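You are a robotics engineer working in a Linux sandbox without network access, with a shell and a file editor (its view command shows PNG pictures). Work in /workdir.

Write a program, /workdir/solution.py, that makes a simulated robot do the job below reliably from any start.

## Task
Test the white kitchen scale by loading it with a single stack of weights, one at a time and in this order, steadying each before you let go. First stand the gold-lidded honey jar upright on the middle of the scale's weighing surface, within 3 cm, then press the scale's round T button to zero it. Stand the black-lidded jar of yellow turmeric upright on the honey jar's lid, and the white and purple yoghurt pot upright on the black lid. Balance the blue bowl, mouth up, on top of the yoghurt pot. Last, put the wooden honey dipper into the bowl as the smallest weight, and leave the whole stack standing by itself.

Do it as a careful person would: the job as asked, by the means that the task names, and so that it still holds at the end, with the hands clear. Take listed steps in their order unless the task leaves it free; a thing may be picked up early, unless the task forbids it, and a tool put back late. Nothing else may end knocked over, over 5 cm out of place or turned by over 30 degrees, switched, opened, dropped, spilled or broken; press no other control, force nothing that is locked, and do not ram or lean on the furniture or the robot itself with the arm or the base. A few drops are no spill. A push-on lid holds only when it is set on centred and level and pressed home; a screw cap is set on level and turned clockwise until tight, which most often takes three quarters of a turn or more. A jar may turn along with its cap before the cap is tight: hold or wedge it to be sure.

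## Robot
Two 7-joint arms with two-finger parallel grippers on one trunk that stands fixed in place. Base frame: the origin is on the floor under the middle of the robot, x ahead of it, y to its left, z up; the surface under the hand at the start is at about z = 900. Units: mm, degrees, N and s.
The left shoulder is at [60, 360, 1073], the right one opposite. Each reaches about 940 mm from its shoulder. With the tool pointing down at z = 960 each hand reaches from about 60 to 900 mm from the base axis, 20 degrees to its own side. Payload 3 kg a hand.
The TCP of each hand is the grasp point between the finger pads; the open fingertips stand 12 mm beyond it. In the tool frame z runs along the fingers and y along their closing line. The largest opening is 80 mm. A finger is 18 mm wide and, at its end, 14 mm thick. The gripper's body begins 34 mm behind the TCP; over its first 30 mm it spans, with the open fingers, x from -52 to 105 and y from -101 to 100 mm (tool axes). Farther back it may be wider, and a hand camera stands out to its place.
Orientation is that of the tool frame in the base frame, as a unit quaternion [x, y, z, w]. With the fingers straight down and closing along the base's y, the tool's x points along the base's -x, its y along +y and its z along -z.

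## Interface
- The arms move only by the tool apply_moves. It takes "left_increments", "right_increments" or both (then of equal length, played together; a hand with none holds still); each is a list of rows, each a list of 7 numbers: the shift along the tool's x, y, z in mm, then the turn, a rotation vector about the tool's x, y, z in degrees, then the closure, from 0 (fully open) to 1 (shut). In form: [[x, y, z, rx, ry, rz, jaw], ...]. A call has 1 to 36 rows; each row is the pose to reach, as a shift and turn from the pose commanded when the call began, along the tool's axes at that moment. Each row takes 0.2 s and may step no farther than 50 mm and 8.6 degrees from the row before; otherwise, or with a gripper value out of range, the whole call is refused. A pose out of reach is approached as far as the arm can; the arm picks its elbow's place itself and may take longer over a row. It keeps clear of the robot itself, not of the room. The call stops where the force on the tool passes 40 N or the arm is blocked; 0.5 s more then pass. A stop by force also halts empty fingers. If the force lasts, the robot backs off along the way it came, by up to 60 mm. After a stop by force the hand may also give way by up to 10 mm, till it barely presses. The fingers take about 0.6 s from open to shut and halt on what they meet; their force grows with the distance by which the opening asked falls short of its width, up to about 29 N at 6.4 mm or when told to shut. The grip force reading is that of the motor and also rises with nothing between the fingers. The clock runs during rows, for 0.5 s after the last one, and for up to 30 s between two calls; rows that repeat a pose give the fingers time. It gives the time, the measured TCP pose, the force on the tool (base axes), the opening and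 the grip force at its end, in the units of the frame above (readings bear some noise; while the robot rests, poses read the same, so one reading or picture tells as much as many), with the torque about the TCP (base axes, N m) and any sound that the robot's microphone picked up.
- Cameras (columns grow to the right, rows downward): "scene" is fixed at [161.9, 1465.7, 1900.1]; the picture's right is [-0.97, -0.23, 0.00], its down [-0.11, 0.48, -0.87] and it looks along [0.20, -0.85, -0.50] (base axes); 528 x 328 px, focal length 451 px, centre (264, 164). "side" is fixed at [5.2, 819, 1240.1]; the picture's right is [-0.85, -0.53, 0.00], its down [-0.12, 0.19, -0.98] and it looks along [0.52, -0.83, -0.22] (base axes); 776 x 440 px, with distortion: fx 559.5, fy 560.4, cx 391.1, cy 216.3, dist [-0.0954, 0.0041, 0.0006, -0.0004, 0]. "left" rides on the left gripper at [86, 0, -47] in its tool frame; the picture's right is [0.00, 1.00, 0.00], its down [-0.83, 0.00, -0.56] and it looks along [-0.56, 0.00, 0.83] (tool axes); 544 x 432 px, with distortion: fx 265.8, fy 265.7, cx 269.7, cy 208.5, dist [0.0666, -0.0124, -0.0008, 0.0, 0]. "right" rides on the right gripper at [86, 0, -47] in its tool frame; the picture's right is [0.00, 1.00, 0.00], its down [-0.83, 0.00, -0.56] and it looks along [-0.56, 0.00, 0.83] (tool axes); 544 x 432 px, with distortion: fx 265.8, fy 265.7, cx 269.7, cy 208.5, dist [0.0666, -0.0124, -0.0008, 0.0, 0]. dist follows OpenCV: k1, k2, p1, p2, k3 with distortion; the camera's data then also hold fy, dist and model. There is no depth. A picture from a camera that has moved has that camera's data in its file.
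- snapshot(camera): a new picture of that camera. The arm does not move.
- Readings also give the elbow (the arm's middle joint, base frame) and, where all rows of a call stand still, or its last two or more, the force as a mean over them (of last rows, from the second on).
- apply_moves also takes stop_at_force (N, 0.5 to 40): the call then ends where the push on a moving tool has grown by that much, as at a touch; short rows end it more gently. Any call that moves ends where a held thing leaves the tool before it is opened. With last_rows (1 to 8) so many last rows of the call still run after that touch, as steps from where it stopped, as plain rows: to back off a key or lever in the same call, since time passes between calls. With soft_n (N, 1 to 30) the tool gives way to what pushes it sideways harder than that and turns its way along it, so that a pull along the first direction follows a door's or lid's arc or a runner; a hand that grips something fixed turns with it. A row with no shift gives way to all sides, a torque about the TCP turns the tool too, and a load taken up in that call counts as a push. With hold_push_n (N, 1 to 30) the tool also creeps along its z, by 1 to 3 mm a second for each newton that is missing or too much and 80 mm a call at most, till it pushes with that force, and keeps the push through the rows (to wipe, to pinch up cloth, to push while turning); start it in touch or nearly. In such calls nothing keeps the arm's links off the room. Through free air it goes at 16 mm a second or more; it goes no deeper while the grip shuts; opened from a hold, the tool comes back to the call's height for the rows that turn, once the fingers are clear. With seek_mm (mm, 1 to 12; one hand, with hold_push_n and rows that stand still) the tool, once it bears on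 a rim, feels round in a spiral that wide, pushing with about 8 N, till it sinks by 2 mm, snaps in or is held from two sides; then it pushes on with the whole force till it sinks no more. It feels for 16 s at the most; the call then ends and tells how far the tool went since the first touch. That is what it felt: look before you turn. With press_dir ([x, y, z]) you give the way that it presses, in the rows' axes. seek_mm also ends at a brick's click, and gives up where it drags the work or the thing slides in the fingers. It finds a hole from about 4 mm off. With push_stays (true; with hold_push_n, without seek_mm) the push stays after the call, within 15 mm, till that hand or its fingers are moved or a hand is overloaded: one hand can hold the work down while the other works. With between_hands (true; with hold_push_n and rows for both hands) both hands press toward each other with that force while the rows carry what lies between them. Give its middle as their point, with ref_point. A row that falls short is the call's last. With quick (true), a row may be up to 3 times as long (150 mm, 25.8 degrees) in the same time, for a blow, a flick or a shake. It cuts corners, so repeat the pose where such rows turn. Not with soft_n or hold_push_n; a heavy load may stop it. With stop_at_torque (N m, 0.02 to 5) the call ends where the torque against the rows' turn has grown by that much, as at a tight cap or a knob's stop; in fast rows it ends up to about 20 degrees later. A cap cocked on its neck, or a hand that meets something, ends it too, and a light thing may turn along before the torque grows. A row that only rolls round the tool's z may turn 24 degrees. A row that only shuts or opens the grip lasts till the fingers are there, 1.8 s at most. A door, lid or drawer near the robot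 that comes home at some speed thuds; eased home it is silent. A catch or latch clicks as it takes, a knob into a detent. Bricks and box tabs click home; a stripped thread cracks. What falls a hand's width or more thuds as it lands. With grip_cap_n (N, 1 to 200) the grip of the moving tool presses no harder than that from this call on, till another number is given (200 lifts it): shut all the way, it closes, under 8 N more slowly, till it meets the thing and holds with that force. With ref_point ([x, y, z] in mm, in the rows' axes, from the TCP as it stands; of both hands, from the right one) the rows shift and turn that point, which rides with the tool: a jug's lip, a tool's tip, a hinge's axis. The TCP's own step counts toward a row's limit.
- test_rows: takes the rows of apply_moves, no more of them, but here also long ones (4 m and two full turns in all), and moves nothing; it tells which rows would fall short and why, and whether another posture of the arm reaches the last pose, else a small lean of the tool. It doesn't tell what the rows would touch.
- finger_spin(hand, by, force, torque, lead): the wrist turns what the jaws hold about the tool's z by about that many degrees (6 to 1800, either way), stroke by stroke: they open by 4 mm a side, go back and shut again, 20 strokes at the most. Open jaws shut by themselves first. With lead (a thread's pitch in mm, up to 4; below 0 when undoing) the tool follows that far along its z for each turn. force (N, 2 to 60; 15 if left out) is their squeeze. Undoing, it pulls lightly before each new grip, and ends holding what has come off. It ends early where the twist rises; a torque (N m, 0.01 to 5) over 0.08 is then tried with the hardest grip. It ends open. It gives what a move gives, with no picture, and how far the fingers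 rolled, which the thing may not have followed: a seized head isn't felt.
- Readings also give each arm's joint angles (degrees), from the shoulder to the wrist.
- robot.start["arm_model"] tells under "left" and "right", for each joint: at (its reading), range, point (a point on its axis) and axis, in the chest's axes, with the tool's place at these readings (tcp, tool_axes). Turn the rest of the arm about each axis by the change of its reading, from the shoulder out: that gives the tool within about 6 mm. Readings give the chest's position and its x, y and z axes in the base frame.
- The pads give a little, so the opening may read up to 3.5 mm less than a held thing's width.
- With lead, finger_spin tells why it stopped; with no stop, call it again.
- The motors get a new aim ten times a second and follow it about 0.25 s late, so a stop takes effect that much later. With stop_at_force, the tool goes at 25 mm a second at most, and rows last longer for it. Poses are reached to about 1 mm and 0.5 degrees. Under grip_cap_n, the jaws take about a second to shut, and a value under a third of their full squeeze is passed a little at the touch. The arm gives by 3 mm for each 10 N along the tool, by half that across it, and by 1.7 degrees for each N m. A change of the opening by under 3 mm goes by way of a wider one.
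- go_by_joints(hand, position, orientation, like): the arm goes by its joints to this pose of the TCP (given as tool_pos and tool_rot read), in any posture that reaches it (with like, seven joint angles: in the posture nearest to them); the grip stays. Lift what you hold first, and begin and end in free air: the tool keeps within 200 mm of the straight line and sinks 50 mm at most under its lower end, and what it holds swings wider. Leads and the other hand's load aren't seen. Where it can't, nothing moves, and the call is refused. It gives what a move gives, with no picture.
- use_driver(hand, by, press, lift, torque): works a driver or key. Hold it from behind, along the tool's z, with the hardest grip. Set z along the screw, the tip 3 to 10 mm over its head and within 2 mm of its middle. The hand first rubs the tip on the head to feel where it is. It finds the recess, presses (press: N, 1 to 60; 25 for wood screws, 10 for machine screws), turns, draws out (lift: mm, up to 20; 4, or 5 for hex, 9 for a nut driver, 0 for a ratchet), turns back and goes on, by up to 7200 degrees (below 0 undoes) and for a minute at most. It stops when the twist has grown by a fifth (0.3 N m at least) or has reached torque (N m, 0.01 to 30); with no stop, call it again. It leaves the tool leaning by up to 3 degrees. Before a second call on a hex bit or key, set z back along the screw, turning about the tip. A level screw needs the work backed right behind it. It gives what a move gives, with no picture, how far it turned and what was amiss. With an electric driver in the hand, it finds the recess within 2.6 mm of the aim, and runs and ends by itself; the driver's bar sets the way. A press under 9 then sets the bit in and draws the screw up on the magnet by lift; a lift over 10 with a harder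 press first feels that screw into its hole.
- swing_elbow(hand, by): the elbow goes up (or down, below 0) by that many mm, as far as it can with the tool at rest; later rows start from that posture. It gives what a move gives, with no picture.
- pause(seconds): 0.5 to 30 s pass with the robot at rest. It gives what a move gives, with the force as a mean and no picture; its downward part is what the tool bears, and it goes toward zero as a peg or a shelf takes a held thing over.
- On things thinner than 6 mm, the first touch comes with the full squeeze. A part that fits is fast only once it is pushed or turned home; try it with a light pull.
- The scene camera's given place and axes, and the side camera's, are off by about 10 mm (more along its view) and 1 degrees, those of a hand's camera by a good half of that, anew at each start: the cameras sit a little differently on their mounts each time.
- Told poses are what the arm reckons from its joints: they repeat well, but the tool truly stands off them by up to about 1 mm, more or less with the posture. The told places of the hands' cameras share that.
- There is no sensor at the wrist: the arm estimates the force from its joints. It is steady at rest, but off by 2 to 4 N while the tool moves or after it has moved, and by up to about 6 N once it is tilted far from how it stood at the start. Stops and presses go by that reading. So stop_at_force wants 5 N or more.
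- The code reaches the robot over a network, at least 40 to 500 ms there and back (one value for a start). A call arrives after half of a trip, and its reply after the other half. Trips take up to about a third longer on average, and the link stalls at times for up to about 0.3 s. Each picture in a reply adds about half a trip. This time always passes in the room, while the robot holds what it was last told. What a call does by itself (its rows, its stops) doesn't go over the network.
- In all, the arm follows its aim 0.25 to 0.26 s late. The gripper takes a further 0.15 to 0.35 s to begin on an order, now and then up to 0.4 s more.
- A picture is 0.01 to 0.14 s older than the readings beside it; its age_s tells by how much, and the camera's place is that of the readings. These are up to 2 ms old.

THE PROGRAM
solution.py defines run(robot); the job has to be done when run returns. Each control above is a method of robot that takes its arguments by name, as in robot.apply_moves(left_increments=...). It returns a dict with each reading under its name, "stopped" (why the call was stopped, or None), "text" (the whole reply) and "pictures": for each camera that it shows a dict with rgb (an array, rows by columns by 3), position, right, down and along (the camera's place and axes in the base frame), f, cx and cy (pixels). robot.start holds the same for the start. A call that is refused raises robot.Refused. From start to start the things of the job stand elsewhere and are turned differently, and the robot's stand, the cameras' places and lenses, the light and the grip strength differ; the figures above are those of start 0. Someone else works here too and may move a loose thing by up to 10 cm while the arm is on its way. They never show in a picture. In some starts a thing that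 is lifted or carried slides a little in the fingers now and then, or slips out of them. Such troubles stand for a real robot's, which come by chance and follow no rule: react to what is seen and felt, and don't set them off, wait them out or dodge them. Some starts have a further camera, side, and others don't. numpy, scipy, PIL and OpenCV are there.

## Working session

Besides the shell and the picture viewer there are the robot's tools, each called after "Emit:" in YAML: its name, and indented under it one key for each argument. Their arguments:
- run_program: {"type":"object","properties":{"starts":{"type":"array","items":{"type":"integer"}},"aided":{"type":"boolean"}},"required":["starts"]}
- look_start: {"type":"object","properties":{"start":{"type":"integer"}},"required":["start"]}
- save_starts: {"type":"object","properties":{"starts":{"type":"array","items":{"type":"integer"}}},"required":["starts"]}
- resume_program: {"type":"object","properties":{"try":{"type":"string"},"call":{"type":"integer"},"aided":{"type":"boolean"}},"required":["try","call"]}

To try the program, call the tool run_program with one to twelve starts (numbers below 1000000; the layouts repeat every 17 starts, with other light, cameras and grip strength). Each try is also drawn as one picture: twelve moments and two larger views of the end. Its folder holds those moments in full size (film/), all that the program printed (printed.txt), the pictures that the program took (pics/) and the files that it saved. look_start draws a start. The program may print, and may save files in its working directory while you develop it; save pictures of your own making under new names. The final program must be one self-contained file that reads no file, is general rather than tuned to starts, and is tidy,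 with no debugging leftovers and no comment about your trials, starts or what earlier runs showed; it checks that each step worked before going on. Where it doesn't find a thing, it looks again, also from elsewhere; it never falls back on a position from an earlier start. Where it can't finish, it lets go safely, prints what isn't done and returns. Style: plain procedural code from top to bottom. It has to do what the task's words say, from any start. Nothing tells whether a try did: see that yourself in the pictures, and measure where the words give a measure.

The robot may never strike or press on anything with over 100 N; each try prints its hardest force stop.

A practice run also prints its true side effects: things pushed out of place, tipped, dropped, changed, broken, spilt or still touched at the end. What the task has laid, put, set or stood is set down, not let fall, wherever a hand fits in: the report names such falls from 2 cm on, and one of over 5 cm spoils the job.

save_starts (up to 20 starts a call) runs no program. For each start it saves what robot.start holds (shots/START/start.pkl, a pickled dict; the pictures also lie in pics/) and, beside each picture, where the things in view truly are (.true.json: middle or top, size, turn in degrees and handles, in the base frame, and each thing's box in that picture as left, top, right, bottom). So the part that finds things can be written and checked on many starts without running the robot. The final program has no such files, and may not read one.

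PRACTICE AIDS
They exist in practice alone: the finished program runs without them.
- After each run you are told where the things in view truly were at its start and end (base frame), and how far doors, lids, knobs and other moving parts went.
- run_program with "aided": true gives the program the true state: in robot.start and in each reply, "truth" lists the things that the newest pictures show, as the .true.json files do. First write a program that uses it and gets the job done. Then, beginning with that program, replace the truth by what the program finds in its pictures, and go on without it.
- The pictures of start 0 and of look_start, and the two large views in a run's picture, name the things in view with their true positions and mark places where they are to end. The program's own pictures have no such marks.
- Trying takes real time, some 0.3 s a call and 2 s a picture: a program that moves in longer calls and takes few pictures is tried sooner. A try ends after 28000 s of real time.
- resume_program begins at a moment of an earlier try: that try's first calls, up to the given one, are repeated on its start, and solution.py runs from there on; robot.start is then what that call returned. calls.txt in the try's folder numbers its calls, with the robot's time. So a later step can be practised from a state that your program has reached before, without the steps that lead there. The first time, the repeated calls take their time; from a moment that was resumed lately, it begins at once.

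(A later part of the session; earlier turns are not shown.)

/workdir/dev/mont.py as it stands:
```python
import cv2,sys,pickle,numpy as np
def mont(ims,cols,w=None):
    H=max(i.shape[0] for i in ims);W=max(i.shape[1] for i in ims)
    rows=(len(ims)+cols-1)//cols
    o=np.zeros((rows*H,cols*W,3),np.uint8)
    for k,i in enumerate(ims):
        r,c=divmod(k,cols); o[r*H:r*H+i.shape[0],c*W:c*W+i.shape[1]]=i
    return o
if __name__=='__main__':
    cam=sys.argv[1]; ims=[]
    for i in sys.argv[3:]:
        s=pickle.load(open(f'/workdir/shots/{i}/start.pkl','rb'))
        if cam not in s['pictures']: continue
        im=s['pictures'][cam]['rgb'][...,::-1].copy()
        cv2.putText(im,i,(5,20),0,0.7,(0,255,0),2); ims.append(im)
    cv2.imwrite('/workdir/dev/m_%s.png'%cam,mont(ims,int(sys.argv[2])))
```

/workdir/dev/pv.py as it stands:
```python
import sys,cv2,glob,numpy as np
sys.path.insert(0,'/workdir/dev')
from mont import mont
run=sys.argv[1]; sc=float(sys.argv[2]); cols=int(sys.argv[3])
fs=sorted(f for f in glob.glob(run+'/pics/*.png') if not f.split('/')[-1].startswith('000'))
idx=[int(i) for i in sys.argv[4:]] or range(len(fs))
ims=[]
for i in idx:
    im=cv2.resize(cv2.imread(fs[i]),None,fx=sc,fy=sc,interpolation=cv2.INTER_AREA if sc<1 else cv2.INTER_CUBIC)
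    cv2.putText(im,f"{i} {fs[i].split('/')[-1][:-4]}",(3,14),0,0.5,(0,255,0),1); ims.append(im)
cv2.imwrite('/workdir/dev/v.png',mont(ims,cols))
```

View /workdir/dev/v2.png

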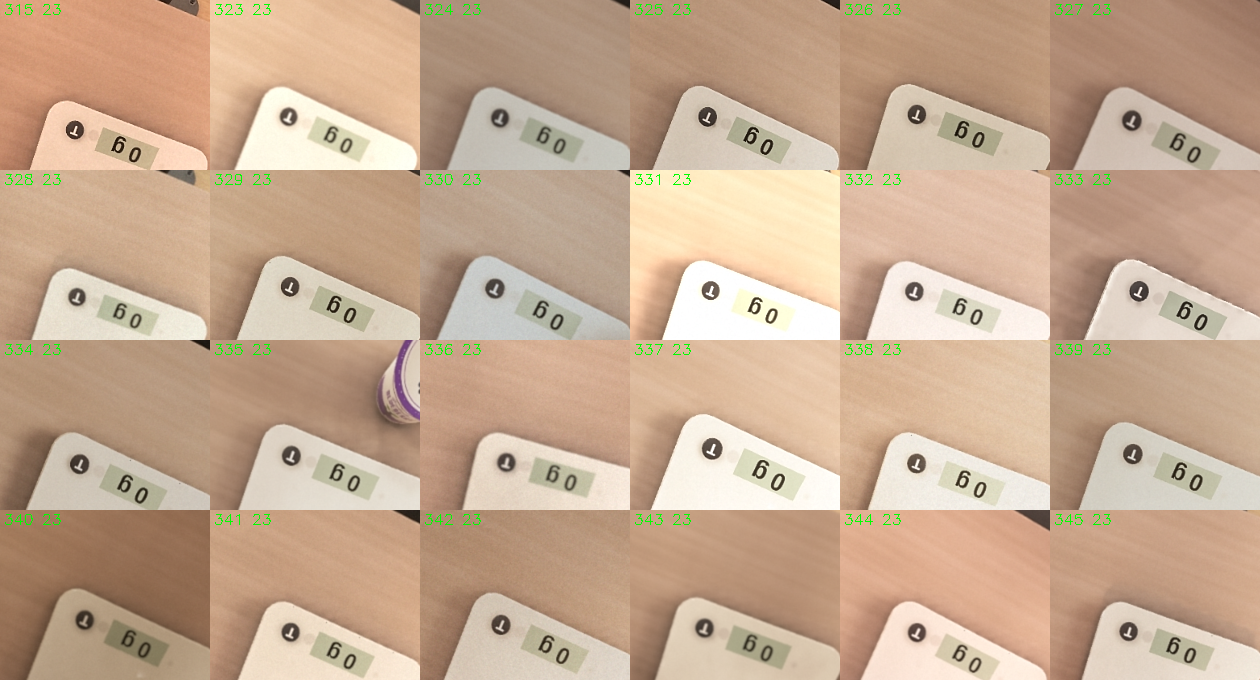

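```bash
cd /workdir; python3 dev/pv.py runs/037_start341 0.45 5 24 25 26 27 28 29 30 31 32 33 34 35 36 37 38; cp dev/v.png dev/v2.png; python3 dev/pv.py runs/037_start342 0.45 5 24 25 26 27 28 29 30 31 32 33 34 35 36 37 38
```

```text
(no output)
```

View /workdir/dev/v2.png

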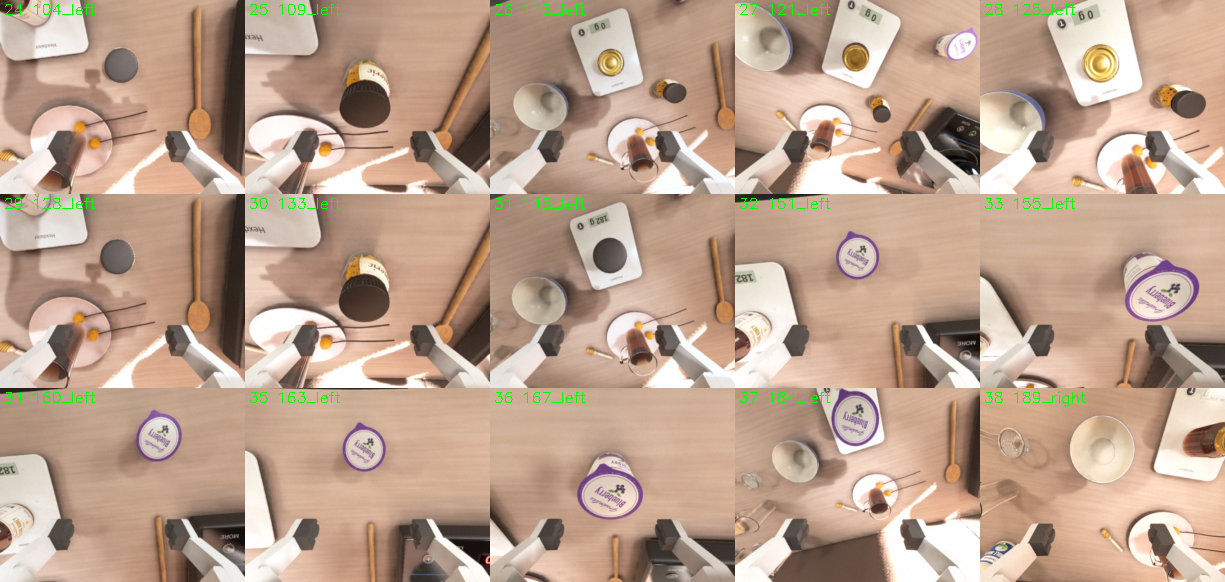

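View /workdir/dev/v.png

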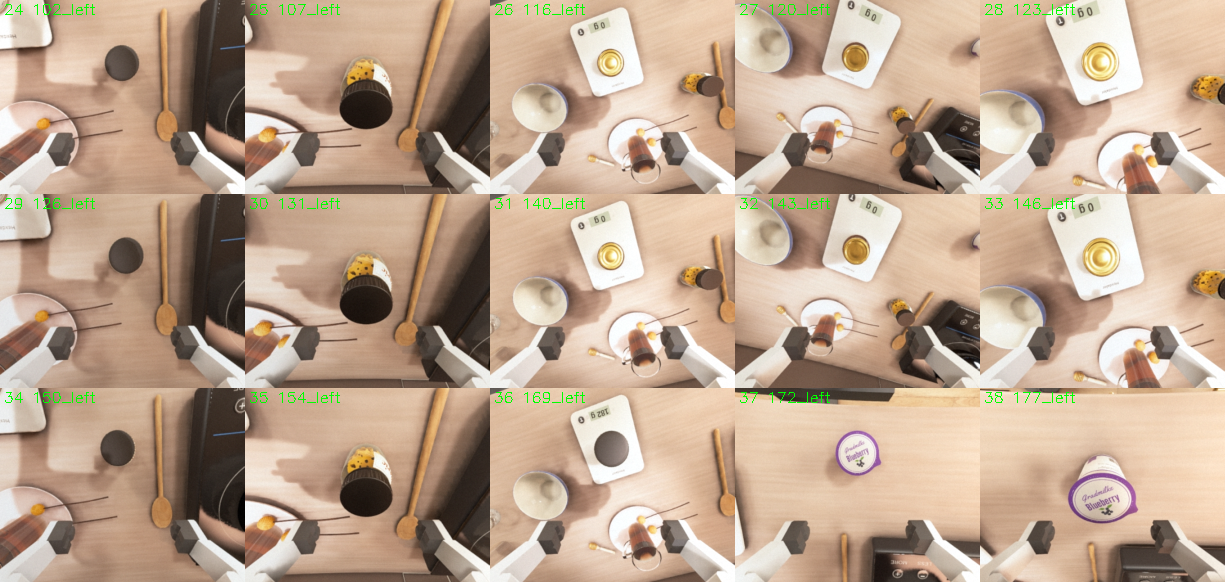

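```bash
cd /workdir; cat > dev/ng.py <<'EOF'
import sys,cv2,glob
sys.path.insert(0,'/workdir/dev')
from mont import mont
ims=[]
for r,idx in (('036_start326',range(29,35)),('036_start329',range(29,35)),('036_start330',range(26,32)),('036_start328',range(31,37)),('036_start332',range(31,37))):
    fs=sorted(f for f in glob.glob('runs/'+r+'/pics/*.png') if not f.split('/')[-1].startswith('000'))
    for i in idx:
        im=cv2.resize(cv2.imread(fs[i]),None,fx=0.38,fy=0.38,interpolation=cv2.INTER_AREA)
        cv2.putText(im,r[-3:]+' '+str(i),(3,14),0,0.5,(0,255,0),1); ims.append(im)
cv2.imwrite('dev/v2.png',mont(ims,6))
EOF
python3 dev/ng.py
```

```text
(no output)
```

View /workdir/dev/v2.png

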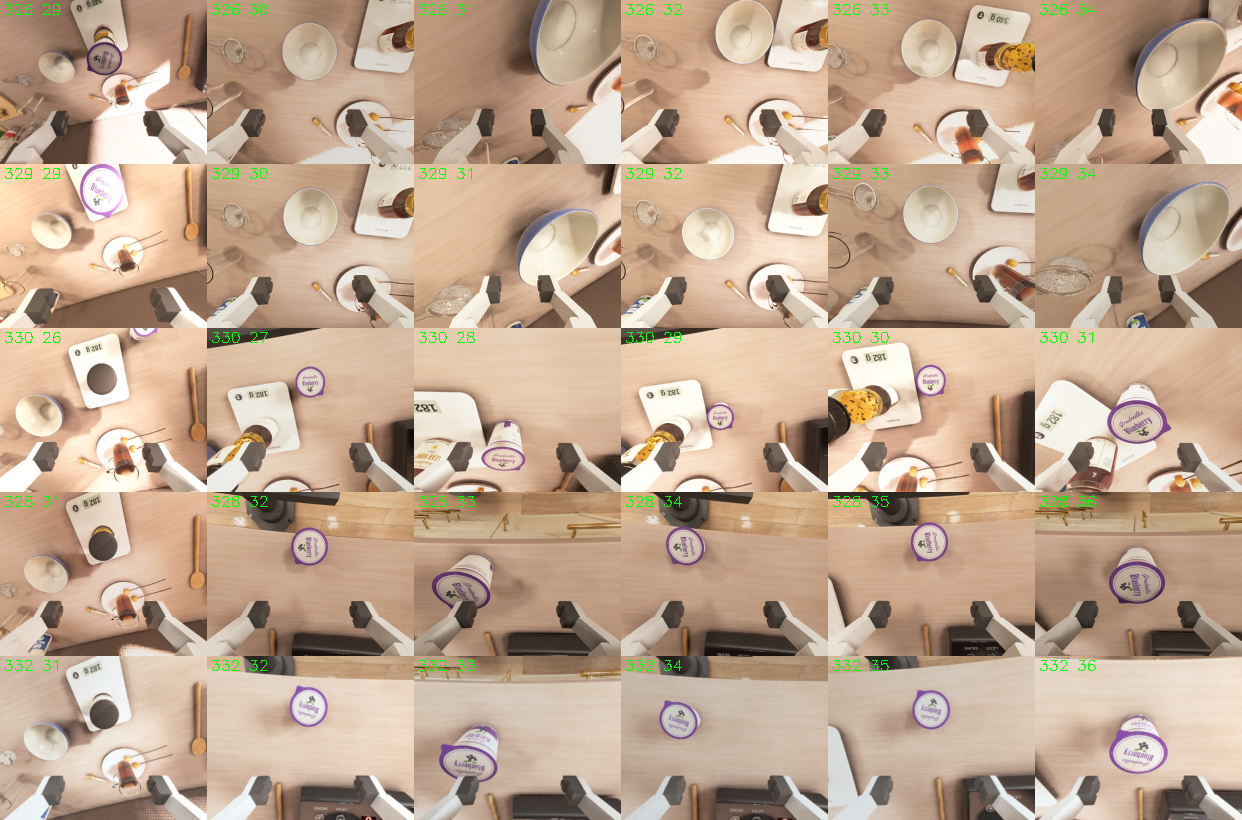

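Emit:
run_program:
  starts: [7001,7002,7003,7004,7005,7006,7007,7008,7009,7010,7011,7012]

```text
start 7001: the program ran to its end; ended at 305 s after 183 calls; force stops 0; side effects: none; picture: runs/038_start7001/film.png
truly, at the start (base frame, mm): honey jar middle [350.0, -103.0, 948.0], turned 18.0 degrees; kitchen scale pan top [488.0, 50.0, 918.0], turned -90.0 degrees; kitchen scale tare button middle [384.0, -5.0, 919.0], slid to -0.0 (shut 0.0, open 2.0); turmeric jar middle [572.0, 224.0, 943.0], turned -16.0 degrees; lid middle [350.0, -103.0, 992.0], turned 18.0 degrees; yoghurt pot middle [431.0, 425.0, 934.0], turned 162.0 degrees; black jar lid middle [572.0, 224.0, 982.0], turned -16.0 degrees; cereal bowl middle [550.0, -183.0, 934.0], turned -90.0 degrees; honey dipper middle [827.0, -98.0, 908.0], turned -132.0 degrees; cooktop plus key middle [578.0, 476.0, 958.0], slid to -0.0 (shut 0.0, open 2.0); tea strainer middle [565.0, -450.0, 924.0], turned 82.0 degrees; kitchen scale middle [470.0, 50.0, 909.0], turned -90.0 degrees; glass mug middle [698.0, -450.0, 961.0], turned -125.0 degrees; cooktop minus key middle [578.0, 527.0, 958.0], slid to -0.0 (shut 0.0, open 2.0); wooden spoon middle [680.0, 365.0, 908.0], turned 2.0 degrees
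truly, at the end (base frame, mm): honey jar middle [489.0, 49.0, 966.0], turned 18.0 degrees; kitchen scale pan top [488.0, 50.0, 918.0], turned -90.0 degrees; kitchen scale tare button middle [384.0, -5.0, 919.0], slid to -0.0 (shut 0.0, open 2.0); turmeric jar middle [489.0, 47.0, 1060.0], turned -15.0 degrees; lid middle [489.0, 49.0, 1010.0], turned 18.0 degrees; yoghurt pot middle [489.0, 46.0, 1141.0], turned 162.0 degrees; black jar lid middle [489.0, 47.0, 1099.0], turned -15.0 degrees; cereal bowl middle [490.0, 47.0, 1208.0], turned -88.0 degrees; honey dipper middle [495.0, 51.0, 1205.0], turned -136.0 degrees; cooktop plus key middle [578.0, 476.0, 958.0], slid to -0.0 (shut 0.0, open 2.0); cooktop minus key middle [578.0, 527.0, 958.0], slid to -0.0 (shut 0.0, open 2.0); tea strainer middle [565.0, -450.0, 924.0], turned 82.0 degrees; teaspoon middle [350.0, -600.0, 907.0], turned -90.0 degrees
truly, parts that move: kitchen scale tare button slides from 0 (shut) to 2 (open) mm: -0 at the start, -0 to 1.6 on the way, -0 at the end; cooktop plus key slides from 0 (shut) to 2 (open) mm: -0 at the start, -0 to -0 on the way, -0 at the end; cooktop minus key slides from 0 (shut) to 2 (open) mm: -0 at the start, -0 to -0 on the way, -0 at the end; top drawer unit drawer slides from 0 (shut) to 475 (open) mm: 0 at the start, 0 to 0 on the way, 0 at the end; second drawer unit drawer slides from 0 (shut) to 475 (open) mm: 0 at the start, 0 to 0 on the way, 0 at the end; cooktop power key slides from 0 (shut) to 2 (open) mm: -0 at the start, -0 to -0 on the way, -0 at the end; tea cupboard drawer slides from 0 (shut) to 475 (open) mm: 0 at the start, 0 to 0 on the way, 0 at the end
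the honey jar stands 1.1 mm off centre
the turmeric jar stands 1.1 mm off centre
the yoghurt pot stands 3.5 mm off centre
the bowl stands 2.1 mm off centre
done: the scale was zeroed and the whole stack stands

start 7002: the program ran to its end; ended at 393 s after 198 calls; force stops 0; side effects: none; picture: runs/038_start7002/film.png
truly, at the start (base frame, mm): honey jar middle [505.0, -195.0, 948.0], turned -47.0 degrees; kitchen scale pan top [588.0, 50.0, 918.0], turned -90.0 degrees; kitchen scale tare button middle [484.0, -5.0, 919.0], slid to -0.0 (shut 0.0, open 2.0); turmeric jar middle [614.0, 209.0, 943.0], turned -57.0 degrees; lid middle [505.0, -195.0, 992.0], turned -47.0 degrees; yoghurt pot middle [430.0, 308.0, 934.0], turned 109.0 degrees; black jar lid middle [614.0, 209.0, 982.0], turned -57.0 degrees; cereal bowl middle [650.0, -183.0, 934.0], turned -90.0 degrees; honey dipper middle [927.0, -98.0, 908.0], turned -132.0 degrees; cooktop plus key middle [678.0, 476.0, 958.0], slid to -0.0 (shut 0.0, open 2.0); cooktop minus key middle [678.0, 527.0, 958.0], slid to -0.0 (shut 0.0, open 2.0); kitchen scale middle [570.0, 50.0, 909.0], turned -90.0 degrees; tea strainer middle [665.0, -450.0, 924.0], turned 82.0 degrees; wooden spoon middle [780.0, 365.0, 908.0], turned 2.0 degrees; glass mug middle [798.0, -450.0, 961.0], turned -125.0 degrees
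truly, at the end (base frame, mm): honey jar middle [589.0, 50.0, 966.0], turned -48.0 degrees; kitchen scale pan top [588.0, 50.0, 918.0], turned -90.0 degrees; kitchen scale tare button middle [484.0, -5.0, 919.0], slid to -0.0 (shut 0.0, open 2.0); turmeric jar middle [585.0, 50.0, 1060.0], turned -72.0 degrees; lid middle [589.0, 50.0, 1010.0], turned -48.0 degrees; yoghurt pot middle [587.0, 48.0, 1141.0], turned 110.0 degrees; black jar lid middle [585.0, 50.0, 1099.0], turned -72.0 degrees; cereal bowl middle [586.0, 47.0, 1208.0], turned -88.0 degrees; honey dipper middle [594.0, 53.0, 1205.0], turned -147.0 degrees
truly, parts that move: kitchen scale tare button slides from 0 (shut) to 2 (open) mm: -0 at the start, -0 to 1.6 on the way, -0 at the end; cooktop plus key slides from 0 (shut) to 2 (open) mm: -0 at the start, -0 to -0 on the way, -0 at the end; cooktop minus key slides from 0 (shut) to 2 (open) mm: -0 at the start, -0 to -0 on the way, -0 at the end; top drawer unit drawer slides from 0 (shut) to 475 (open) mm: 0 at the start, 0 to 0 on the way, 0 at the end; cooktop power key slides from 0 (shut) to 2 (open) mm: -0 at the start, -0 to -0 on the way, -0 at the end; second drawer unit drawer slides from 0 (shut) to 475 (open) mm: 0 at the start, 0 to 0 on the way, 0 at the end
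the honey jar stands 1.2 mm off centre
the turmeric jar stands 1.6 mm off centre
the yoghurt pot stands 4.2 mm off centre
the bowl stands 3.7 mm off centre
done: the scale was zeroed and the whole stack stands

start 7003: the program ran to its end; ended at 371 s after 194 calls; force stops 0; side effects: none; picture: runs/038_start7003/film.png
truly, at the start (base frame, mm): honey jar middle [353.0, -235.0, 948.0], turned 4.0 degrees; kitchen scale pan top [538.0, 50.0, 918.0], turned -90.0 degrees; kitchen scale tare button middle [434.0, -5.0, 919.0], slid to -0.0 (shut 0.0, open 2.0); turmeric jar middle [717.0, 202.0, 943.0], turned 85.0 degrees; lid middle [353.0, -235.0, 992.0], turned 4.0 degrees; yoghurt pot middle [421.0, 281.0, 934.0], turned 69.0 degrees; black jar lid middle [717.0, 202.0, 982.0], turned 85.0 degrees; cereal bowl middle [600.0, -183.0, 934.0], turned -90.0 degrees; honey dipper middle [877.0, -98.0, 908.0], turned -132.0 degrees; cooktop plus key middle [628.0, 476.0, 958.0], slid to -0.0 (shut 0.0, open 2.0); kitchen scale middle [520.0, 50.0, 909.0], turned -90.0 degrees; cooktop minus key middle [628.0, 527.0, 958.0], slid to -0.0 (shut 0.0, open 2.0); wooden spoon middle [730.0, 365.0, 908.0], turned 2.0 degrees; tea strainer middle [615.0, -450.0, 924.0], turned 82.0 degrees; glass mug middle [748.0, -450.0, 961.0], turned -125.0 degrees; dried flower middle [794.0, 154.0, 921.0], turned -90.0 degrees
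truly, at the end (base frame, mm): honey jar middle [538.0, 49.0, 966.0], turned 4.0 degrees; kitchen scale pan top [538.0, 50.0, 918.0], turned -90.0 degrees; kitchen scale tare button middle [434.0, -5.0, 919.0], slid to -0.0 (shut 0.0, open 2.0); turmeric jar middle [539.0, 47.0, 1060.0], turned 84.0 degrees; lid middle [538.0, 49.0, 1010.0], turned 4.0 degrees; yoghurt pot middle [540.0, 47.0, 1141.0], turned 69.0 degrees; black jar lid middle [539.0, 47.0, 1099.0], turned 84.0 degrees; cereal bowl middle [538.0, 48.0, 1208.0], turned -86.0 degrees; honey dipper middle [538.0, 48.0, 1204.0], turned -141.0 degrees; teaspoon middle [400.0, -600.0, 907.0], turned -90.0 degrees
truly, parts that move: kitchen scale tare button slides from 0 (shut) to 2 (open) mm: -0 at the start, -0 to 1.4 on the way, -0 at the end; cooktop plus key slides from 0 (shut) to 2 (open) mm: -0 at the start, -0 to -0 on the way, -0 at the end; cooktop minus key slides from 0 (shut) to 2 (open) mm: -0 at the start, -0 to -0 on the way, -0 at the end; top drawer unit drawer slides from 0 (shut) to 475 (open) mm: 0 at the start, 0 to 0 on the way, 0 at the end; tea cupboard drawer slides from 0 (shut) to 475 (open) mm: 0 at the start, 0 to 0 on the way, 0 at the end; second drawer unit drawer slides from 0 (shut) to 475 (open) mm: 0 at the start, 0 to 0 on the way, 0 at the end
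the honey jar stands 1.5 mm off centre
the turmeric jar stands 1.4 mm off centre
the yoghurt pot stands 2.2 mm off centre
no grip on the bowl; looking again
the bowl stands 1.9 mm off centre
done: the scale was zeroed and the whole stack stands

start 7004: the program ran to its end; ended at 295 s after 166 calls; force stops 0; side effects: none; picture: runs/038_start7004/film.png
truly, at the start (base frame, mm): honey jar middle [367.0, -266.0, 948.0], turned 114.0 degrees; kitchen scale pan top [438.0, 0.0, 918.0], turned -90.0 degrees; kitchen scale tare button middle [334.0, -55.0, 919.0], slid to -0.0 (shut 0.0, open 2.0); turmeric jar middle [578.0, 158.0, 943.0], turned -170.0 degrees; lid middle [367.0, -266.0, 992.0], turned 114.0 degrees; yoghurt pot middle [336.0, 325.0, 934.0], turned -123.0 degrees; black jar lid middle [578.0, 158.0, 982.0], turned -170.0 degrees; cereal bowl middle [500.0, -233.0, 934.0], turned -90.0 degrees; honey dipper middle [777.0, -148.0, 908.0], turned -132.0 degrees; kitchen scale middle [420.0, 0.0, 909.0], turned -90.0 degrees; dried flower middle [694.0, 104.0, 921.0], turned -90.0 degrees; glass mug middle [740.0, -12.0, 969.0], turned -90.0 degrees; wooden spoon middle [630.0, 315.0, 908.0], turned 2.0 degrees; cooktop plus key middle [528.0, 426.0, 958.0], slid to -0.0 (shut 0.0, open 2.0); dried flower middle [744.0, 125.0, 922.0], turned -90.0 degrees; white plate middle [740.0, -2.0, 910.0], turned -90.0 degrees
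truly, at the end (base frame, mm): honey jar middle [440.0, 0.0, 966.0], turned 114.0 degrees; kitchen scale pan top [438.0, 0.0, 918.0], turned -90.0 degrees; kitchen scale tare button middle [334.0, -55.0, 919.0], slid to -0.0 (shut 0.0, open 2.0); turmeric jar middle [440.0, -1.0, 1060.0], turned -170.0 degrees; lid middle [440.0, 0.0, 1010.0], turned 114.0 degrees; yoghurt pot middle [437.0, -3.0, 1141.0], turned -123.0 degrees; black jar lid middle [440.0, -1.0, 1099.0], turned -170.0 degrees; cereal bowl middle [439.0, -2.0, 1208.0], turned -88.0 degrees; honey dipper middle [446.0, 3.0, 1205.0], turned -134.0 degrees; cooktop plus key middle [528.0, 426.0, 958.0], slid to -0.0 (shut 0.0, open 2.0); cooktop minus key middle [528.0, 477.0, 958.0], slid to -0.0 (shut 0.0, open 2.0); tea strainer middle [515.0, -500.0, 924.0], turned 82.0 degrees; cooktop power key middle [528.0, 611.0, 958.0], slid to -0.0 (shut 0.0, open 2.0)
truly, parts that move: kitchen scale tare button slides from 0 (shut) to 2 (open) mm: -0 at the start, -0 to 1.6 on the way, -0 at the end; cooktop plus key slides from 0 (shut) to 2 (open) mm: -0 at the start, -0 to -0 on the way, -0 at the end; cooktop minus key slides from 0 (shut) to 2 (open) mm: -0 at the start, -0 to -0 on the way, -0 at the end; cooktop power key slides from 0 (shut) to 2 (open) mm: -0 at the start, -0 to -0 on the way, -0 at the end; top drawer unit drawer slides from 0 (shut) to 475 (open) mm: 0 at the start, 0 to 0 on the way, 0 at the end; second drawer unit drawer slides from 0 (shut) to 475 (open) mm: 0 at the start, 0 to 0 on the way, 0 at the end; pan cupboard drawer slides from 0 (shut) to 475 (open) mm: 0 at the start, 0 to 0 on the way, 0 at the end; tea cupboard drawer slides from 0 (shut) to 475 (open) mm: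 0 at the start, 0 to 0 on the way, 0 at the end
the honey jar stands 1.2 mm off centre
the turmeric jar stands 0.7 mm off centre
the yoghurt pot stands 1.6 mm off centre
the bowl stands 1.7 mm off centre
done: the scale was zeroed and the whole stack stands

start 7005: the program ran to its end; ended at 321 s after 195 calls; force stops 0; side effects: none; picture: runs/038_start7005/film.png
truly, at the start (base frame, mm): honey jar middle [337.0, -388.0, 948.0], turned 175.0 degrees; kitchen scale pan top [488.0, 50.0, 918.0], turned -90.0 degrees; kitchen scale tare button middle [384.0, -5.0, 919.0], slid to -0.0 (shut 0.0, open 2.0); turmeric jar middle [617.0, 196.0, 943.0], turned -144.0 degrees; lid middle [337.0, -388.0, 992.0], turned 175.0 degrees; yoghurt pot middle [369.0, 286.0, 934.0], turned -123.0 degrees; black jar lid middle [617.0, 196.0, 982.0], turned -144.0 degrees; cereal bowl middle [550.0, -183.0, 934.0], turned -90.0 degrees; honey dipper middle [827.0, -98.0, 908.0], turned -132.0 degrees; kitchen scale middle [470.0, 50.0, 909.0], turned -90.0 degrees; cooktop plus key middle [578.0, 476.0, 958.0], slid to -0.0 (shut 0.0, open 2.0); wooden spoon middle [680.0, 365.0, 908.0], turned 2.0 degrees; cooktop minus key middle [578.0, 527.0, 958.0], slid to -0.0 (shut 0.0, open 2.0); dried flower middle [744.0, 154.0, 921.0], turned -90.0 degrees; tea strainer middle [565.0, -450.0, 924.0], turned 82.0 degrees; glass mug middle [790.0, 38.0, 969.0], turned -90.0 degrees
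truly, at the end (base frame, mm): honey jar middle [489.0, 49.0, 966.0], turned 176.0 degrees; kitchen scale pan top [488.0, 50.0, 918.0], turned -90.0 degrees; kitchen scale tare button middle [384.0, -5.0, 919.0], slid to -0.0 (shut 0.0, open 2.0); turmeric jar middle [487.0, 50.0, 1060.0], turned -144.0 degrees; lid middle [489.0, 49.0, 1010.0], turned 176.0 degrees; yoghurt pot middle [483.0, 49.0, 1141.0], turned -117.0 degrees; black jar lid middle [487.0, 50.0, 1099.0], turned -144.0 degrees; cereal bowl middle [482.0, 55.0, 1208.0], turned -87.0 degrees; honey dipper middle [488.0, 60.0, 1205.0], turned -133.0 degrees; cooktop plus key middle [578.0, 476.0, 958.0], slid to -0.0 (shut 0.0, open 2.0); tea strainer middle [565.0, -450.0, 924.0], turned 82.0 degrees; teaspoon middle [350.0, -600.0, 907.0], turned -90.0 degrees
truly, parts that move: kitchen scale tare button slides from 0 (shut) to 2 (open) mm: -0 at the start, -0 to 1.6 on the way, -0 at the end; cooktop plus key slides from 0 (shut) to 2 (open) mm: -0 at the start, -0 to -0 on the way, -0 at the end; cooktop minus key slides from 0 (shut) to 2 (open) mm: -0 at the start, -0 to -0 on the way, -0 at the end; top drawer unit drawer slides from 0 (shut) to 475 (open) mm: 0 at the start, 0 to 0 on the way, 0 at the end; tea cupboard drawer slides from 0 (shut) to 475 (open) mm: 0 at the start, 0 to 0 on the way, 0 at the end; second drawer unit drawer slides from 0 (shut) to 475 (open) mm: 0 at the start, 0 to 0 on the way, 0 at the end
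the honey jar stands 0.7 mm off centre
the turmeric jar stands 1.5 mm off centre
no grip on the yoghurt pot; looking again
the yoghurt pot stands 3.0 mm off centre
the bowl stands 3.2 mm off centre
done: the scale was zeroed and the whole stack stands

start 7006: the program ran to its end; ended at 341 s after 182 calls; force stops 0; side effects: none; picture: runs/038_start7006/film.png
truly, at the start (base frame, mm): honey jar middle [411.0, -211.0, 948.0], turned 170.0 degrees; kitchen scale pan top [488.0, 50.0, 918.0], turned -90.0 degrees; kitchen scale tare button middle [384.0, -5.0, 919.0], slid to -0.0 (shut 0.0, open 2.0); turmeric jar middle [626.0, 269.0, 943.0], turned -174.0 degrees; lid middle [411.0, -211.0, 992.0], turned 170.0 degrees; yoghurt pot middle [340.0, 385.0, 934.0], turned 117.0 degrees; black jar lid middle [626.0, 269.0, 982.0], turned -174.0 degrees; cereal bowl middle [550.0, -183.0, 934.0], turned -90.0 degrees; honey dipper middle [827.0, -98.0, 908.0], turned -132.0 degrees; tea strainer middle [565.0, -450.0, 924.0], turned 82.0 degrees; glass mug middle [698.0, -450.0, 961.0], turned -125.0 degrees; kitchen scale middle [470.0, 50.0, 909.0], turned -90.0 degrees; cooktop plus key middle [578.0, 476.0, 958.0], slid to -0.0 (shut 0.0, open 2.0); lid middle [920.0, -440.0, 1085.0], turned -100.0 degrees; wooden spoon middle [680.0, 365.0, 908.0], turned 2.0 degrees; dried flower middle [744.0, 154.0, 921.0], turned -90.0 degrees
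truly, at the end (base frame, mm): honey jar middle [489.0, 50.0, 966.0], turned 169.0 degrees; kitchen scale pan top [488.0, 50.0, 918.0], turned -90.0 degrees; kitchen scale tare button middle [384.0, -5.0, 919.0], slid to -0.0 (shut 0.0, open 2.0); turmeric jar middle [490.0, 51.0, 1060.0], turned -175.0 degrees; lid middle [489.0, 50.0, 1010.0], turned 169.0 degrees; yoghurt pot middle [490.0, 50.0, 1141.0], turned 117.0 degrees; black jar lid middle [490.0, 51.0, 1099.0], turned -175.0 degrees; cereal bowl middle [487.0, 50.0, 1208.0], turned -89.0 degrees; honey dipper middle [487.0, 50.0, 1204.0], turned -136.0 degrees; tea strainer middle [565.0, -450.0, 924.0], turned 82.0 degrees; teaspoon middle [350.0, -600.0, 907.0], turned -90.0 degrees
truly, parts that move: kitchen scale tare button slides from 0 (shut) to 2 (open) mm: -0 at the start, -0 to 1.6 on the way, -0 at the end; cooktop plus key slides from 0 (shut) to 2 (open) mm: -0 at the start, -0 to -0 on the way, -0 at the end; cooktop minus key slides from 0 (shut) to 2 (open) mm: -0 at the start, -0 to -0 on the way, -0 at the end; pan cupboard drawer slides from 0 (shut) to 475 (open) mm: 0 at the start, 0 to 0 on the way, 0 at the end
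the honey jar stands 0.8 mm off centre
the turmeric jar stands 1.4 mm off centre
the yoghurt pot stands 2.2 mm off centre
the bowl stands 2.8 mm off centre
done: the scale was zeroed and the whole stack stands

start 7007: the program ran to its end; ended at 334 s after 183 calls; force stops 0; side effects: none; picture: runs/038_start7007/film.png
truly, at the start (base frame, mm): honey jar middle [427.0, -384.0, 948.0], turned 83.0 degrees; kitchen scale pan top [538.0, 0.0, 918.0], turned -90.0 degrees; kitchen scale tare button middle [434.0, -55.0, 919.0], slid to -0.0 (shut 0.0, open 2.0); turmeric jar middle [410.0, 169.0, 943.0], turned 168.0 degrees; lid middle [427.0, -384.0, 992.0], turned 83.0 degrees; yoghurt pot middle [384.0, 411.0, 934.0], turned -31.0 degrees; black jar lid middle [410.0, 169.0, 982.0], turned 168.0 degrees; cereal bowl middle [600.0, -233.0, 934.0], turned -90.0 degrees; honey dipper middle [877.0, -148.0, 908.0], turned -132.0 degrees; cooktop plus key middle [628.0, 426.0, 958.0], slid to -0.0 (shut 0.0, open 2.0); kitchen scale middle [520.0, 0.0, 909.0], turned -90.0 degrees; cooktop minus key middle [628.0, 477.0, 958.0], slid to -0.0 (shut 0.0, open 2.0); wooden spoon middle [730.0, 315.0, 908.0], turned 2.0 degrees; tea strainer middle [615.0, -500.0, 924.0], turned 82.0 degrees; dried flower middle [794.0, 104.0, 921.0], turned -90.0 degrees
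truly, at the end (base frame, mm): honey jar middle [538.0, -1.0, 966.0], turned 82.0 degrees; kitchen scale pan top [538.0, 0.0, 918.0], turned -90.0 degrees; kitchen scale tare button middle [434.0, -55.0, 919.0], slid to -0.0 (shut 0.0, open 2.0); turmeric jar middle [538.0, 0.0, 1060.0], turned 168.0 degrees; lid middle [538.0, -1.0, 1010.0], turned 82.0 degrees; yoghurt pot middle [537.0, -2.0, 1141.0], turned -31.0 degrees; black jar lid middle [538.0, 0.0, 1099.0], turned 168.0 degrees; cereal bowl middle [536.0, 2.0, 1208.0], turned -89.0 degrees; honey dipper middle [537.0, 1.0, 1205.0], turned -143.0 degrees
truly, parts that move: kitchen scale tare button slides from 0 (shut) to 2 (open) mm: -0 at the start, -0 to 1.5 on the way, -0 at the end; cooktop plus key slides from 0 (shut) to 2 (open) mm: -0 at the start, -0 to -0 on the way, -0 at the end; cooktop minus key slides from 0 (shut) to 2 (open) mm: -0 at the start, -0 to -0 on the way, -0 at the end; top drawer unit drawer slides from 0 (shut) to 475 (open) mm: 0 at the start, 0 to 0 on the way, 0 at the end; second drawer unit drawer slides from 0 (shut) to 475 (open) mm: 0 at the start, 0 to 0 on the way, 0 at the end; pan cupboard drawer slides from 0 (shut) to 475 (open) mm: 0 at the start, 0 to 0 on the way, 0 at the end; cooktop power key slides from 0 (shut) to 2 (open) mm: -0 at the start, -0 to -0 on the way, -0 at the end
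the honey jar stands 0.6 mm off centre
the turmeric jar stands 1.0 mm off centre
the yoghurt pot stands 1.4 mm off centre
the bowl stands 2.4 mm off centre
done: the scale was zeroed and the whole stack stands

start 7008: the program ran to its end; ended at 346 s after 177 calls; force stops 0; side effects: none; picture: runs/038_start7008/film.png
truly, at the start (base frame, mm): honey jar middle [358.0, -303.0, 948.0], turned 46.0 degrees; kitchen scale pan top [438.0, 50.0, 918.0], turned -90.0 degrees; kitchen scale tare button middle [334.0, -5.0, 919.0], slid to -0.0 (shut 0.0, open 2.0); turmeric jar middle [422.0, 375.0, 943.0], turned 151.0 degrees; lid middle [358.0, -303.0, 992.0], turned 46.0 degrees; yoghurt pot middle [301.0, 230.0, 934.0], turned 116.0 degrees; black jar lid middle [422.0, 375.0, 982.0], turned 151.0 degrees; cereal bowl middle [500.0, -183.0, 934.0], turned -90.0 degrees; honey dipper middle [777.0, -98.0, 908.0], turned -132.0 degrees; kitchen scale middle [420.0, 50.0, 909.0], turned -90.0 degrees; dried flower middle [694.0, 154.0, 921.0], turned -90.0 degrees; glass mug middle [740.0, 38.0, 969.0], turned -90.0 degrees; cooktop plus key middle [528.0, 476.0, 958.0], slid to -0.0 (shut 0.0, open 2.0); wooden spoon middle [630.0, 365.0, 908.0], turned 2.0 degrees; dried flower middle [744.0, 175.0, 922.0], turned -90.0 degrees; tea strainer middle [515.0, -450.0, 924.0], turned 82.0 degrees
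truly, at the end (base frame, mm): honey jar middle [438.0, 51.0, 966.0], turned 47.0 degrees; kitchen scale pan top [438.0, 50.0, 918.0], turned -90.0 degrees; kitchen scale tare button middle [334.0, -5.0, 919.0], slid to -0.0 (shut 0.0, open 2.0); turmeric jar middle [440.0, 52.0, 1060.0], turned 151.0 degrees; lid middle [438.0, 51.0, 1010.0], turned 47.0 degrees; yoghurt pot middle [439.0, 51.0, 1141.0], turned 117.0 degrees; black jar lid middle [440.0, 52.0, 1099.0], turned 151.0 degrees; cereal bowl middle [439.0, 52.0, 1208.0], turned -88.0 degrees; honey dipper middle [439.0, 51.0, 1204.0], turned -131.0 degrees; tea strainer middle [515.0, -450.0, 924.0], turned 82.0 degrees; teaspoon middle [300.0, -600.0, 907.0], turned -90.0 degrees
truly, parts that move: kitchen scale tare button slides from 0 (shut) to 2 (open) mm: -0 at the start, -0 to 1.5 on the way, -0 at the end; cooktop plus key slides from 0 (shut) to 2 (open) mm: -0 at the start, -0 to -0 on the way, -0 at the end; cooktop minus key slides from 0 (shut) to 2 (open) mm: -0 at the start, -0 to -0 on the way, -0 at the end; top drawer unit drawer slides from 0 (shut) to 475 (open) mm: 0 at the start, 0 to 0 on the way, 0 at the end; second drawer unit drawer slides from 0 (shut) to 475 (open) mm: 0 at the start, 0 to 0 on the way, 0 at the end; pan cupboard drawer slides from 0 (shut) to 475 (open) mm: 0 at the start, 0 to 0 on the way, 0 at the end
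the honey jar stands 1.3 mm off centre
the turmeric jar stands 1.2 mm off centre
the yoghurt pot stands 1.8 mm off centre
no grip on the bowl; looking again
the bowl stands 2.1 mm off centre
done: the scale was zeroed and the whole stack stands

start 7009: the program ran to its end; ended at 384 s after 184 calls; force stops 0; side effects: none; picture: runs/038_start7009/film.png
truly, at the start (base frame, mm): honey jar middle [410.0, -222.0, 948.0], turned -114.0 degrees; kitchen scale pan top [538.0, 0.0, 918.0], turned -90.0 degrees; kitchen scale tare button middle [434.0, -55.0, 919.0], slid to -0.0 (shut 0.0, open 2.0); turmeric jar middle [471.0, 378.0, 943.0], turned 134.0 degrees; lid middle [410.0, -222.0, 992.0], turned -114.0 degrees; yoghurt pot middle [329.0, 402.0, 934.0], turned 9.0 degrees; black jar lid middle [471.0, 378.0, 982.0], turned 134.0 degrees; cereal bowl middle [600.0, -233.0, 934.0], turned -90.0 degrees; honey dipper middle [877.0, -148.0, 908.0], turned -132.0 degrees; cooktop plus key middle [628.0, 426.0, 958.0], slid to -0.0 (shut 0.0, open 2.0); cooktop minus key middle [628.0, 477.0, 958.0], slid to -0.0 (shut 0.0, open 2.0); wooden spoon middle [730.0, 315.0, 908.0], turned 2.0 degrees; steel saucepan middle [780.0, 607.0, 1020.0], turned 106.0 degrees; induction cooktop middle [765.0, 520.0, 929.0], turned -90.0 degrees; cooktop power key middle [628.0, 611.0, 958.0], slid to -0.0 (shut 0.0, open 2.0); kitchen scale middle [520.0, 0.0, 909.0], turned -90.0 degrees
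truly, at the end (base frame, mm): honey jar middle [539.0, 0.0, 966.0], turned -113.0 degrees; kitchen scale pan top [538.0, 0.0, 918.0], turned -90.0 degrees; kitchen scale tare button middle [434.0, -55.0, 919.0], slid to -0.0 (shut 0.0, open 2.0); turmeric jar middle [538.0, 0.0, 1060.0], turned 135.0 degrees; lid middle [539.0, 0.0, 1010.0], turned -113.0 degrees; yoghurt pot middle [537.0, 0.0, 1141.0], turned 9.0 degrees; black jar lid middle [538.0, 0.0, 1099.0], turned 135.0 degrees; cereal bowl middle [534.0, 5.0, 1208.0], turned -87.0 degrees; honey dipper middle [534.0, 5.0, 1204.0], turned -143.0 degrees; cooktop plus key middle [628.0, 426.0, 958.0], slid to -0.0 (shut 0.0, open 2.0); cooktop minus key middle [628.0, 477.0, 958.0], slid to -0.0 (shut 0.0, open 2.0)
truly, parts that move: kitchen scale tare button slides from 0 (shut) to 2 (open) mm: -0 at the start, -0 to 1.5 on the way, -0 at the end; cooktop plus key slides from 0 (shut) to 2 (open) mm: -0 at the start, -0 to -0 on the way, -0 at the end; cooktop minus key slides from 0 (shut) to 2 (open) mm: -0 at the start, -0 to -0 on the way, -0 at the end; cooktop power key slides from 0 (shut) to 2 (open) mm: -0 at the start, -0 to -0 on the way, -0 at the end; top drawer unit drawer slides from 0 (shut) to 475 (open) mm: 0 at the start, 0 to 0 on the way, 0 at the end; second drawer unit drawer slides from 0 (shut) to 475 (open) mm: 0 at the start, 0 to 0 on the way, 0 at the end; pan cupboard drawer slides from 0 (shut) to 475 (open) mm: 0 at the start, 0 to 0 on the way, 0 at the end; tea cupboard drawer slides from 0 (shut) to 475 (open) mm: 0 at the start, 0 to 0 on the way, 0 at the end
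the honey jar stands 0.5 mm off centre
the turmeric jar stands 0.2 mm off centre
the yoghurt pot stands 2.7 mm off centre
the bowl stands 3.4 mm off centre
done: the scale was zeroed and the whole stack stands

start 7010: the program ran to its end; ended at 318 s after 166 calls; force stops 0; side effects: none; picture: runs/038_start7010/film.png
truly, at the start (base frame, mm): honey jar middle [283.0, -137.0, 948.0], turned -85.0 degrees; kitchen scale pan top [438.0, 0.0, 918.0], turned -90.0 degrees; turmeric jar middle [369.0, 322.0, 943.0], turned 141.0 degrees; lid middle [283.0, -137.0, 992.0], turned -85.0 degrees; yoghurt pot middle [348.0, 194.0, 934.0], turned 40.0 degrees; black jar lid middle [369.0, 322.0, 982.0], turned 141.0 degrees; cereal bowl middle [500.0, -233.0, 934.0], turned -90.0 degrees; honey dipper middle [777.0, -148.0, 908.0], turned -132.0 degrees; kitchen scale middle [420.0, 0.0, 909.0], turned -90.0 degrees; glass mug middle [740.0, -12.0, 969.0], turned -90.0 degrees; dried flower middle [694.0, 104.0, 921.0], turned -90.0 degrees; white plate middle [740.0, -2.0, 910.0], turned -90.0 degrees; dried flower middle [743.0, 125.0, 922.0], turned -90.0 degrees; tea strainer middle [515.0, -500.0, 924.0], turned 82.0 degrees; cooktop plus key middle [528.0, 426.0, 958.0], slid to -0.0 (shut 0.0, open 2.0); glass mug middle [648.0, -500.0, 961.0], turned -125.0 degrees
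truly, at the end (base frame, mm): honey jar middle [438.0, 0.0, 966.0], turned -85.0 degrees; kitchen scale pan top [438.0, 0.0, 918.0], turned -90.0 degrees; kitchen scale tare button middle [334.0, -55.0, 919.0], slid to -0.0 (shut 0.0, open 2.0); turmeric jar middle [438.0, 1.0, 1060.0], turned 141.0 degrees; lid middle [438.0, 0.0, 1010.0], turned -85.0 degrees; yoghurt pot middle [439.0, 1.0, 1141.0], turned 40.0 degrees; black jar lid middle [438.0, 1.0, 1099.0], turned 141.0 degrees; cereal bowl middle [435.0, 2.0, 1208.0], turned -89.0 degrees; honey dipper middle [436.0, 3.0, 1205.0], turned -135.0 degrees; cooktop plus key middle [528.0, 426.0, 958.0], slid to -0.0 (shut 0.0, open 2.0); cooktop minus key middle [528.0, 477.0, 958.0], slid to -0.0 (shut 0.0, open 2.0); tea strainer middle [515.0, -500.0, 924.0], turned 82.0 degrees
truly, parts that move: cooktop plus key slides from 0 (shut) to 2 (open) mm: -0 at the start, -0 to -0 on the way, -0 at the end; cooktop minus key slides from 0 (shut) to 2 (open) mm: -0 at the start, -0 to -0 on the way, -0 at the end; kitchen scale tare button slides from 0 (shut) to 2 (open) mm: -0 at the start, -0 to 1.6 on the way, -0 at the end; cooktop power key slides from 0 (shut) to 2 (open) mm: -0 at the start, -0 to -0 on the way, -0 at the end; top drawer unit drawer slides from 0 (shut) to 475 (open) mm: 0 at the start, 0 to 0 on the way, 0 at the end; second drawer unit drawer slides from 0 (shut) to 475 (open) mm: 0 at the start, 0 to 0 on the way, 0 at the end; pan cupboard drawer slides from 0 (shut) to 475 (open) mm: 0 at the start, 0 to 0 on the way, 0 at the end; tea cupboard drawer slides from 0 (shut) to 475 (open) mm: 0 at the start, 0 to 0 on the way, 0 at the end
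the honey jar stands 1.3 mm off centre
the turmeric jar stands 0.6 mm off centre
the yoghurt pot stands 1.4 mm off centre
the bowl stands 2.5 mm off centre
done: the scale was zeroed and the whole stack stands

start 7011: the program ran to its end; ended at 325 s after 182 calls; force stops 0; side effects: none; picture: runs/038_start7011/film.png
truly, at the start (base frame, mm): honey jar middle [333.0, -185.0, 948.0], turned -109.0 degrees; kitchen scale pan top [488.0, 100.0, 918.0], turned -90.0 degrees; kitchen scale tare button middle [384.0, 45.0, 919.0], slid to -0.0 (shut 0.0, open 2.0); turmeric jar middle [427.0, 460.0, 943.0], turned -43.0 degrees; lid middle [333.0, -185.0, 992.0], turned -109.0 degrees; yoghurt pot middle [376.0, 250.0, 934.0], turned 84.0 degrees; black jar lid middle [427.0, 460.0, 982.0], turned -43.0 degrees; cereal bowl middle [550.0, -133.0, 934.0], turned -90.0 degrees; honey dipper middle [827.0, -48.0, 908.0], turned -132.0 degrees; cooktop plus key middle [578.0, 526.0, 958.0], slid to -0.0 (shut 0.0, open 2.0); kitchen scale middle [470.0, 100.0, 909.0], turned -90.0 degrees; cooktop minus key middle [578.0, 577.0, 958.0], slid to -0.0 (shut 0.0, open 2.0); wooden spoon middle [680.0, 415.0, 908.0], turned 2.0 degrees; dried flower middle [744.0, 204.0, 921.0], turned -90.0 degrees
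truly, at the end (base frame, mm): honey jar middle [488.0, 100.0, 966.0], turned -107.0 degrees; kitchen scale pan top [488.0, 100.0, 918.0], turned -90.0 degrees; kitchen scale tare button middle [384.0, 45.0, 919.0], slid to -0.0 (shut 0.0, open 2.0); turmeric jar middle [488.0, 100.0, 1060.0], turned -43.0 degrees; lid middle [488.0, 100.0, 1010.0], turned -107.0 degrees; yoghurt pot middle [491.0, 100.0, 1141.0], turned 84.0 degrees; black jar lid middle [488.0, 100.0, 1099.0], turned -43.0 degrees; cereal bowl middle [486.0, 103.0, 1208.0], turned -87.0 degrees; honey dipper middle [486.0, 104.0, 1204.0], turned -131.0 degrees; teaspoon middle [350.0, -550.0, 907.0], turned -90.0 degrees; cooktop plus key middle [578.0, 526.0, 958.0], slid to -0.0 (shut 0.0, open 2.0); tea strainer middle [565.0, -400.0, 924.0], turned 82.0 degrees; cooktop minus key middle [578.0, 577.0, 958.0], slid to -0.0 (shut 0.0, open 2.0)
truly, parts that move: kitchen scale tare button slides from 0 (shut) to 2 (open) mm: -0 at the start, -0 to 1.5 on the way, -0 at the end; cooktop plus key slides from 0 (shut) to 2 (open) mm: -0 at the start, -0 to -0 on the way, -0 at the end; cooktop minus key slides from 0 (shut) to 2 (open) mm: -0 at the start, -0 to -0 on the way, -0 at the end; top drawer unit drawer slides from 0 (shut) to 475 (open) mm: 0 at the start, 0 to 0 on the way, 0 at the end; tea cupboard drawer slides from 0 (shut) to 475 (open) mm: 0 at the start, 0 to 0 on the way, 0 at the end; second drawer unit drawer slides from 0 (shut) to 475 (open) mm: 0 at the start, 0 to 0 on the way, 0 at the end; cooktop power key slides from 0 (shut) to 2 (open) mm: -0 at the start, -0 to -0 on the way, -0 at the end; pan cupboard drawer slides from 0 (shut) to 475 (open) mm: 0 at the start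, 0 to 0 on the way, 0 at the end
the honey jar stands 1.4 mm off centre
the turmeric jar stands 1.0 mm off centre
the yoghurt pot stands 0.8 mm off centre
the bowl stands 2.3 mm off centre
done: the scale was zeroed and the whole stack stands

start 7012: the program ran to its end; ended at 323 s after 184 calls; force stops 0; side effects: none; picture: runs/038_start7012/film.png
truly, at the start (base frame, mm): honey jar middle [430.0, -290.0, 948.0], turned 22.0 degrees; kitchen scale pan top [538.0, 0.0, 918.0], turned -90.0 degrees; kitchen scale tare button middle [434.0, -55.0, 919.0], slid to -0.0 (shut 0.0, open 2.0); turmeric jar middle [472.0, 311.0, 943.0], turned -69.0 degrees; lid middle [430.0, -290.0, 992.0], turned 22.0 degrees; yoghurt pot middle [376.0, 416.0, 934.0], turned -178.0 degrees; black jar lid middle [472.0, 311.0, 982.0], turned -69.0 degrees; cereal bowl middle [600.0, -233.0, 934.0], turned -90.0 degrees; honey dipper middle [877.0, -148.0, 908.0], turned -132.0 degrees; cooktop plus key middle [628.0, 426.0, 958.0], slid to -0.0 (shut 0.0, open 2.0); cooktop minus key middle [628.0, 477.0, 958.0], slid to -0.0 (shut 0.0, open 2.0); wooden spoon middle [730.0, 315.0, 908.0], turned 2.0 degrees; tea strainer middle [615.0, -500.0, 924.0], turned 82.0 degrees; kitchen scale middle [520.0, 0.0, 909.0], turned -90.0 degrees; glass mug middle [748.0, -500.0, 961.0], turned -125.0 degrees; cooktop power key middle [628.0, 611.0, 958.0], slid to -0.0 (shut 0.0, open 2.0)
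truly, at the end (base frame, mm): honey jar middle [538.0, 0.0, 966.0], turned 23.0 degrees; kitchen scale pan top [538.0, 0.0, 918.0], turned -90.0 degrees; kitchen scale tare button middle [434.0, -55.0, 919.0], slid to -0.0 (shut 0.0, open 2.0); turmeric jar middle [538.0, 0.0, 1060.0], turned -69.0 degrees; lid middle [538.0, 0.0, 1010.0], turned 23.0 degrees; yoghurt pot middle [539.0, -1.0, 1141.0], turned -176.0 degrees; black jar lid middle [538.0, 0.0, 1099.0], turned -69.0 degrees; cereal bowl middle [539.0, 0.0, 1208.0], turned -89.0 degrees; honey dipper middle [539.0, 0.0, 1204.0], turned -144.0 degrees
truly, parts that move: kitchen scale tare button slides from 0 (shut) to 2 (open) mm: -0 at the start, -0 to 1.4 on the way, -0 at the end; cooktop plus key slides from 0 (shut) to 2 (open) mm: -0 at the start, -0 to -0 on the way, -0 at the end; cooktop minus key slides from 0 (shut) to 2 (open) mm: -0 at the start, -0 to -0 on the way, -0 at the end; cooktop power key slides from 0 (shut) to 2 (open) mm: -0 at the start, -0 to -0 on the way, -0 at the end; pan cupboard drawer slides from 0 (shut) to 475 (open) mm: 0 at the start, 0 to 0 on the way, 0 at the end
the honey jar stands 1.3 mm off centre
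the turmeric jar stands 1.5 mm off centre
the yoghurt pot stands 2.7 mm off centre
the bowl stands 1.4 mm off centre
done: the scale was zeroed and the whole stack stands
```

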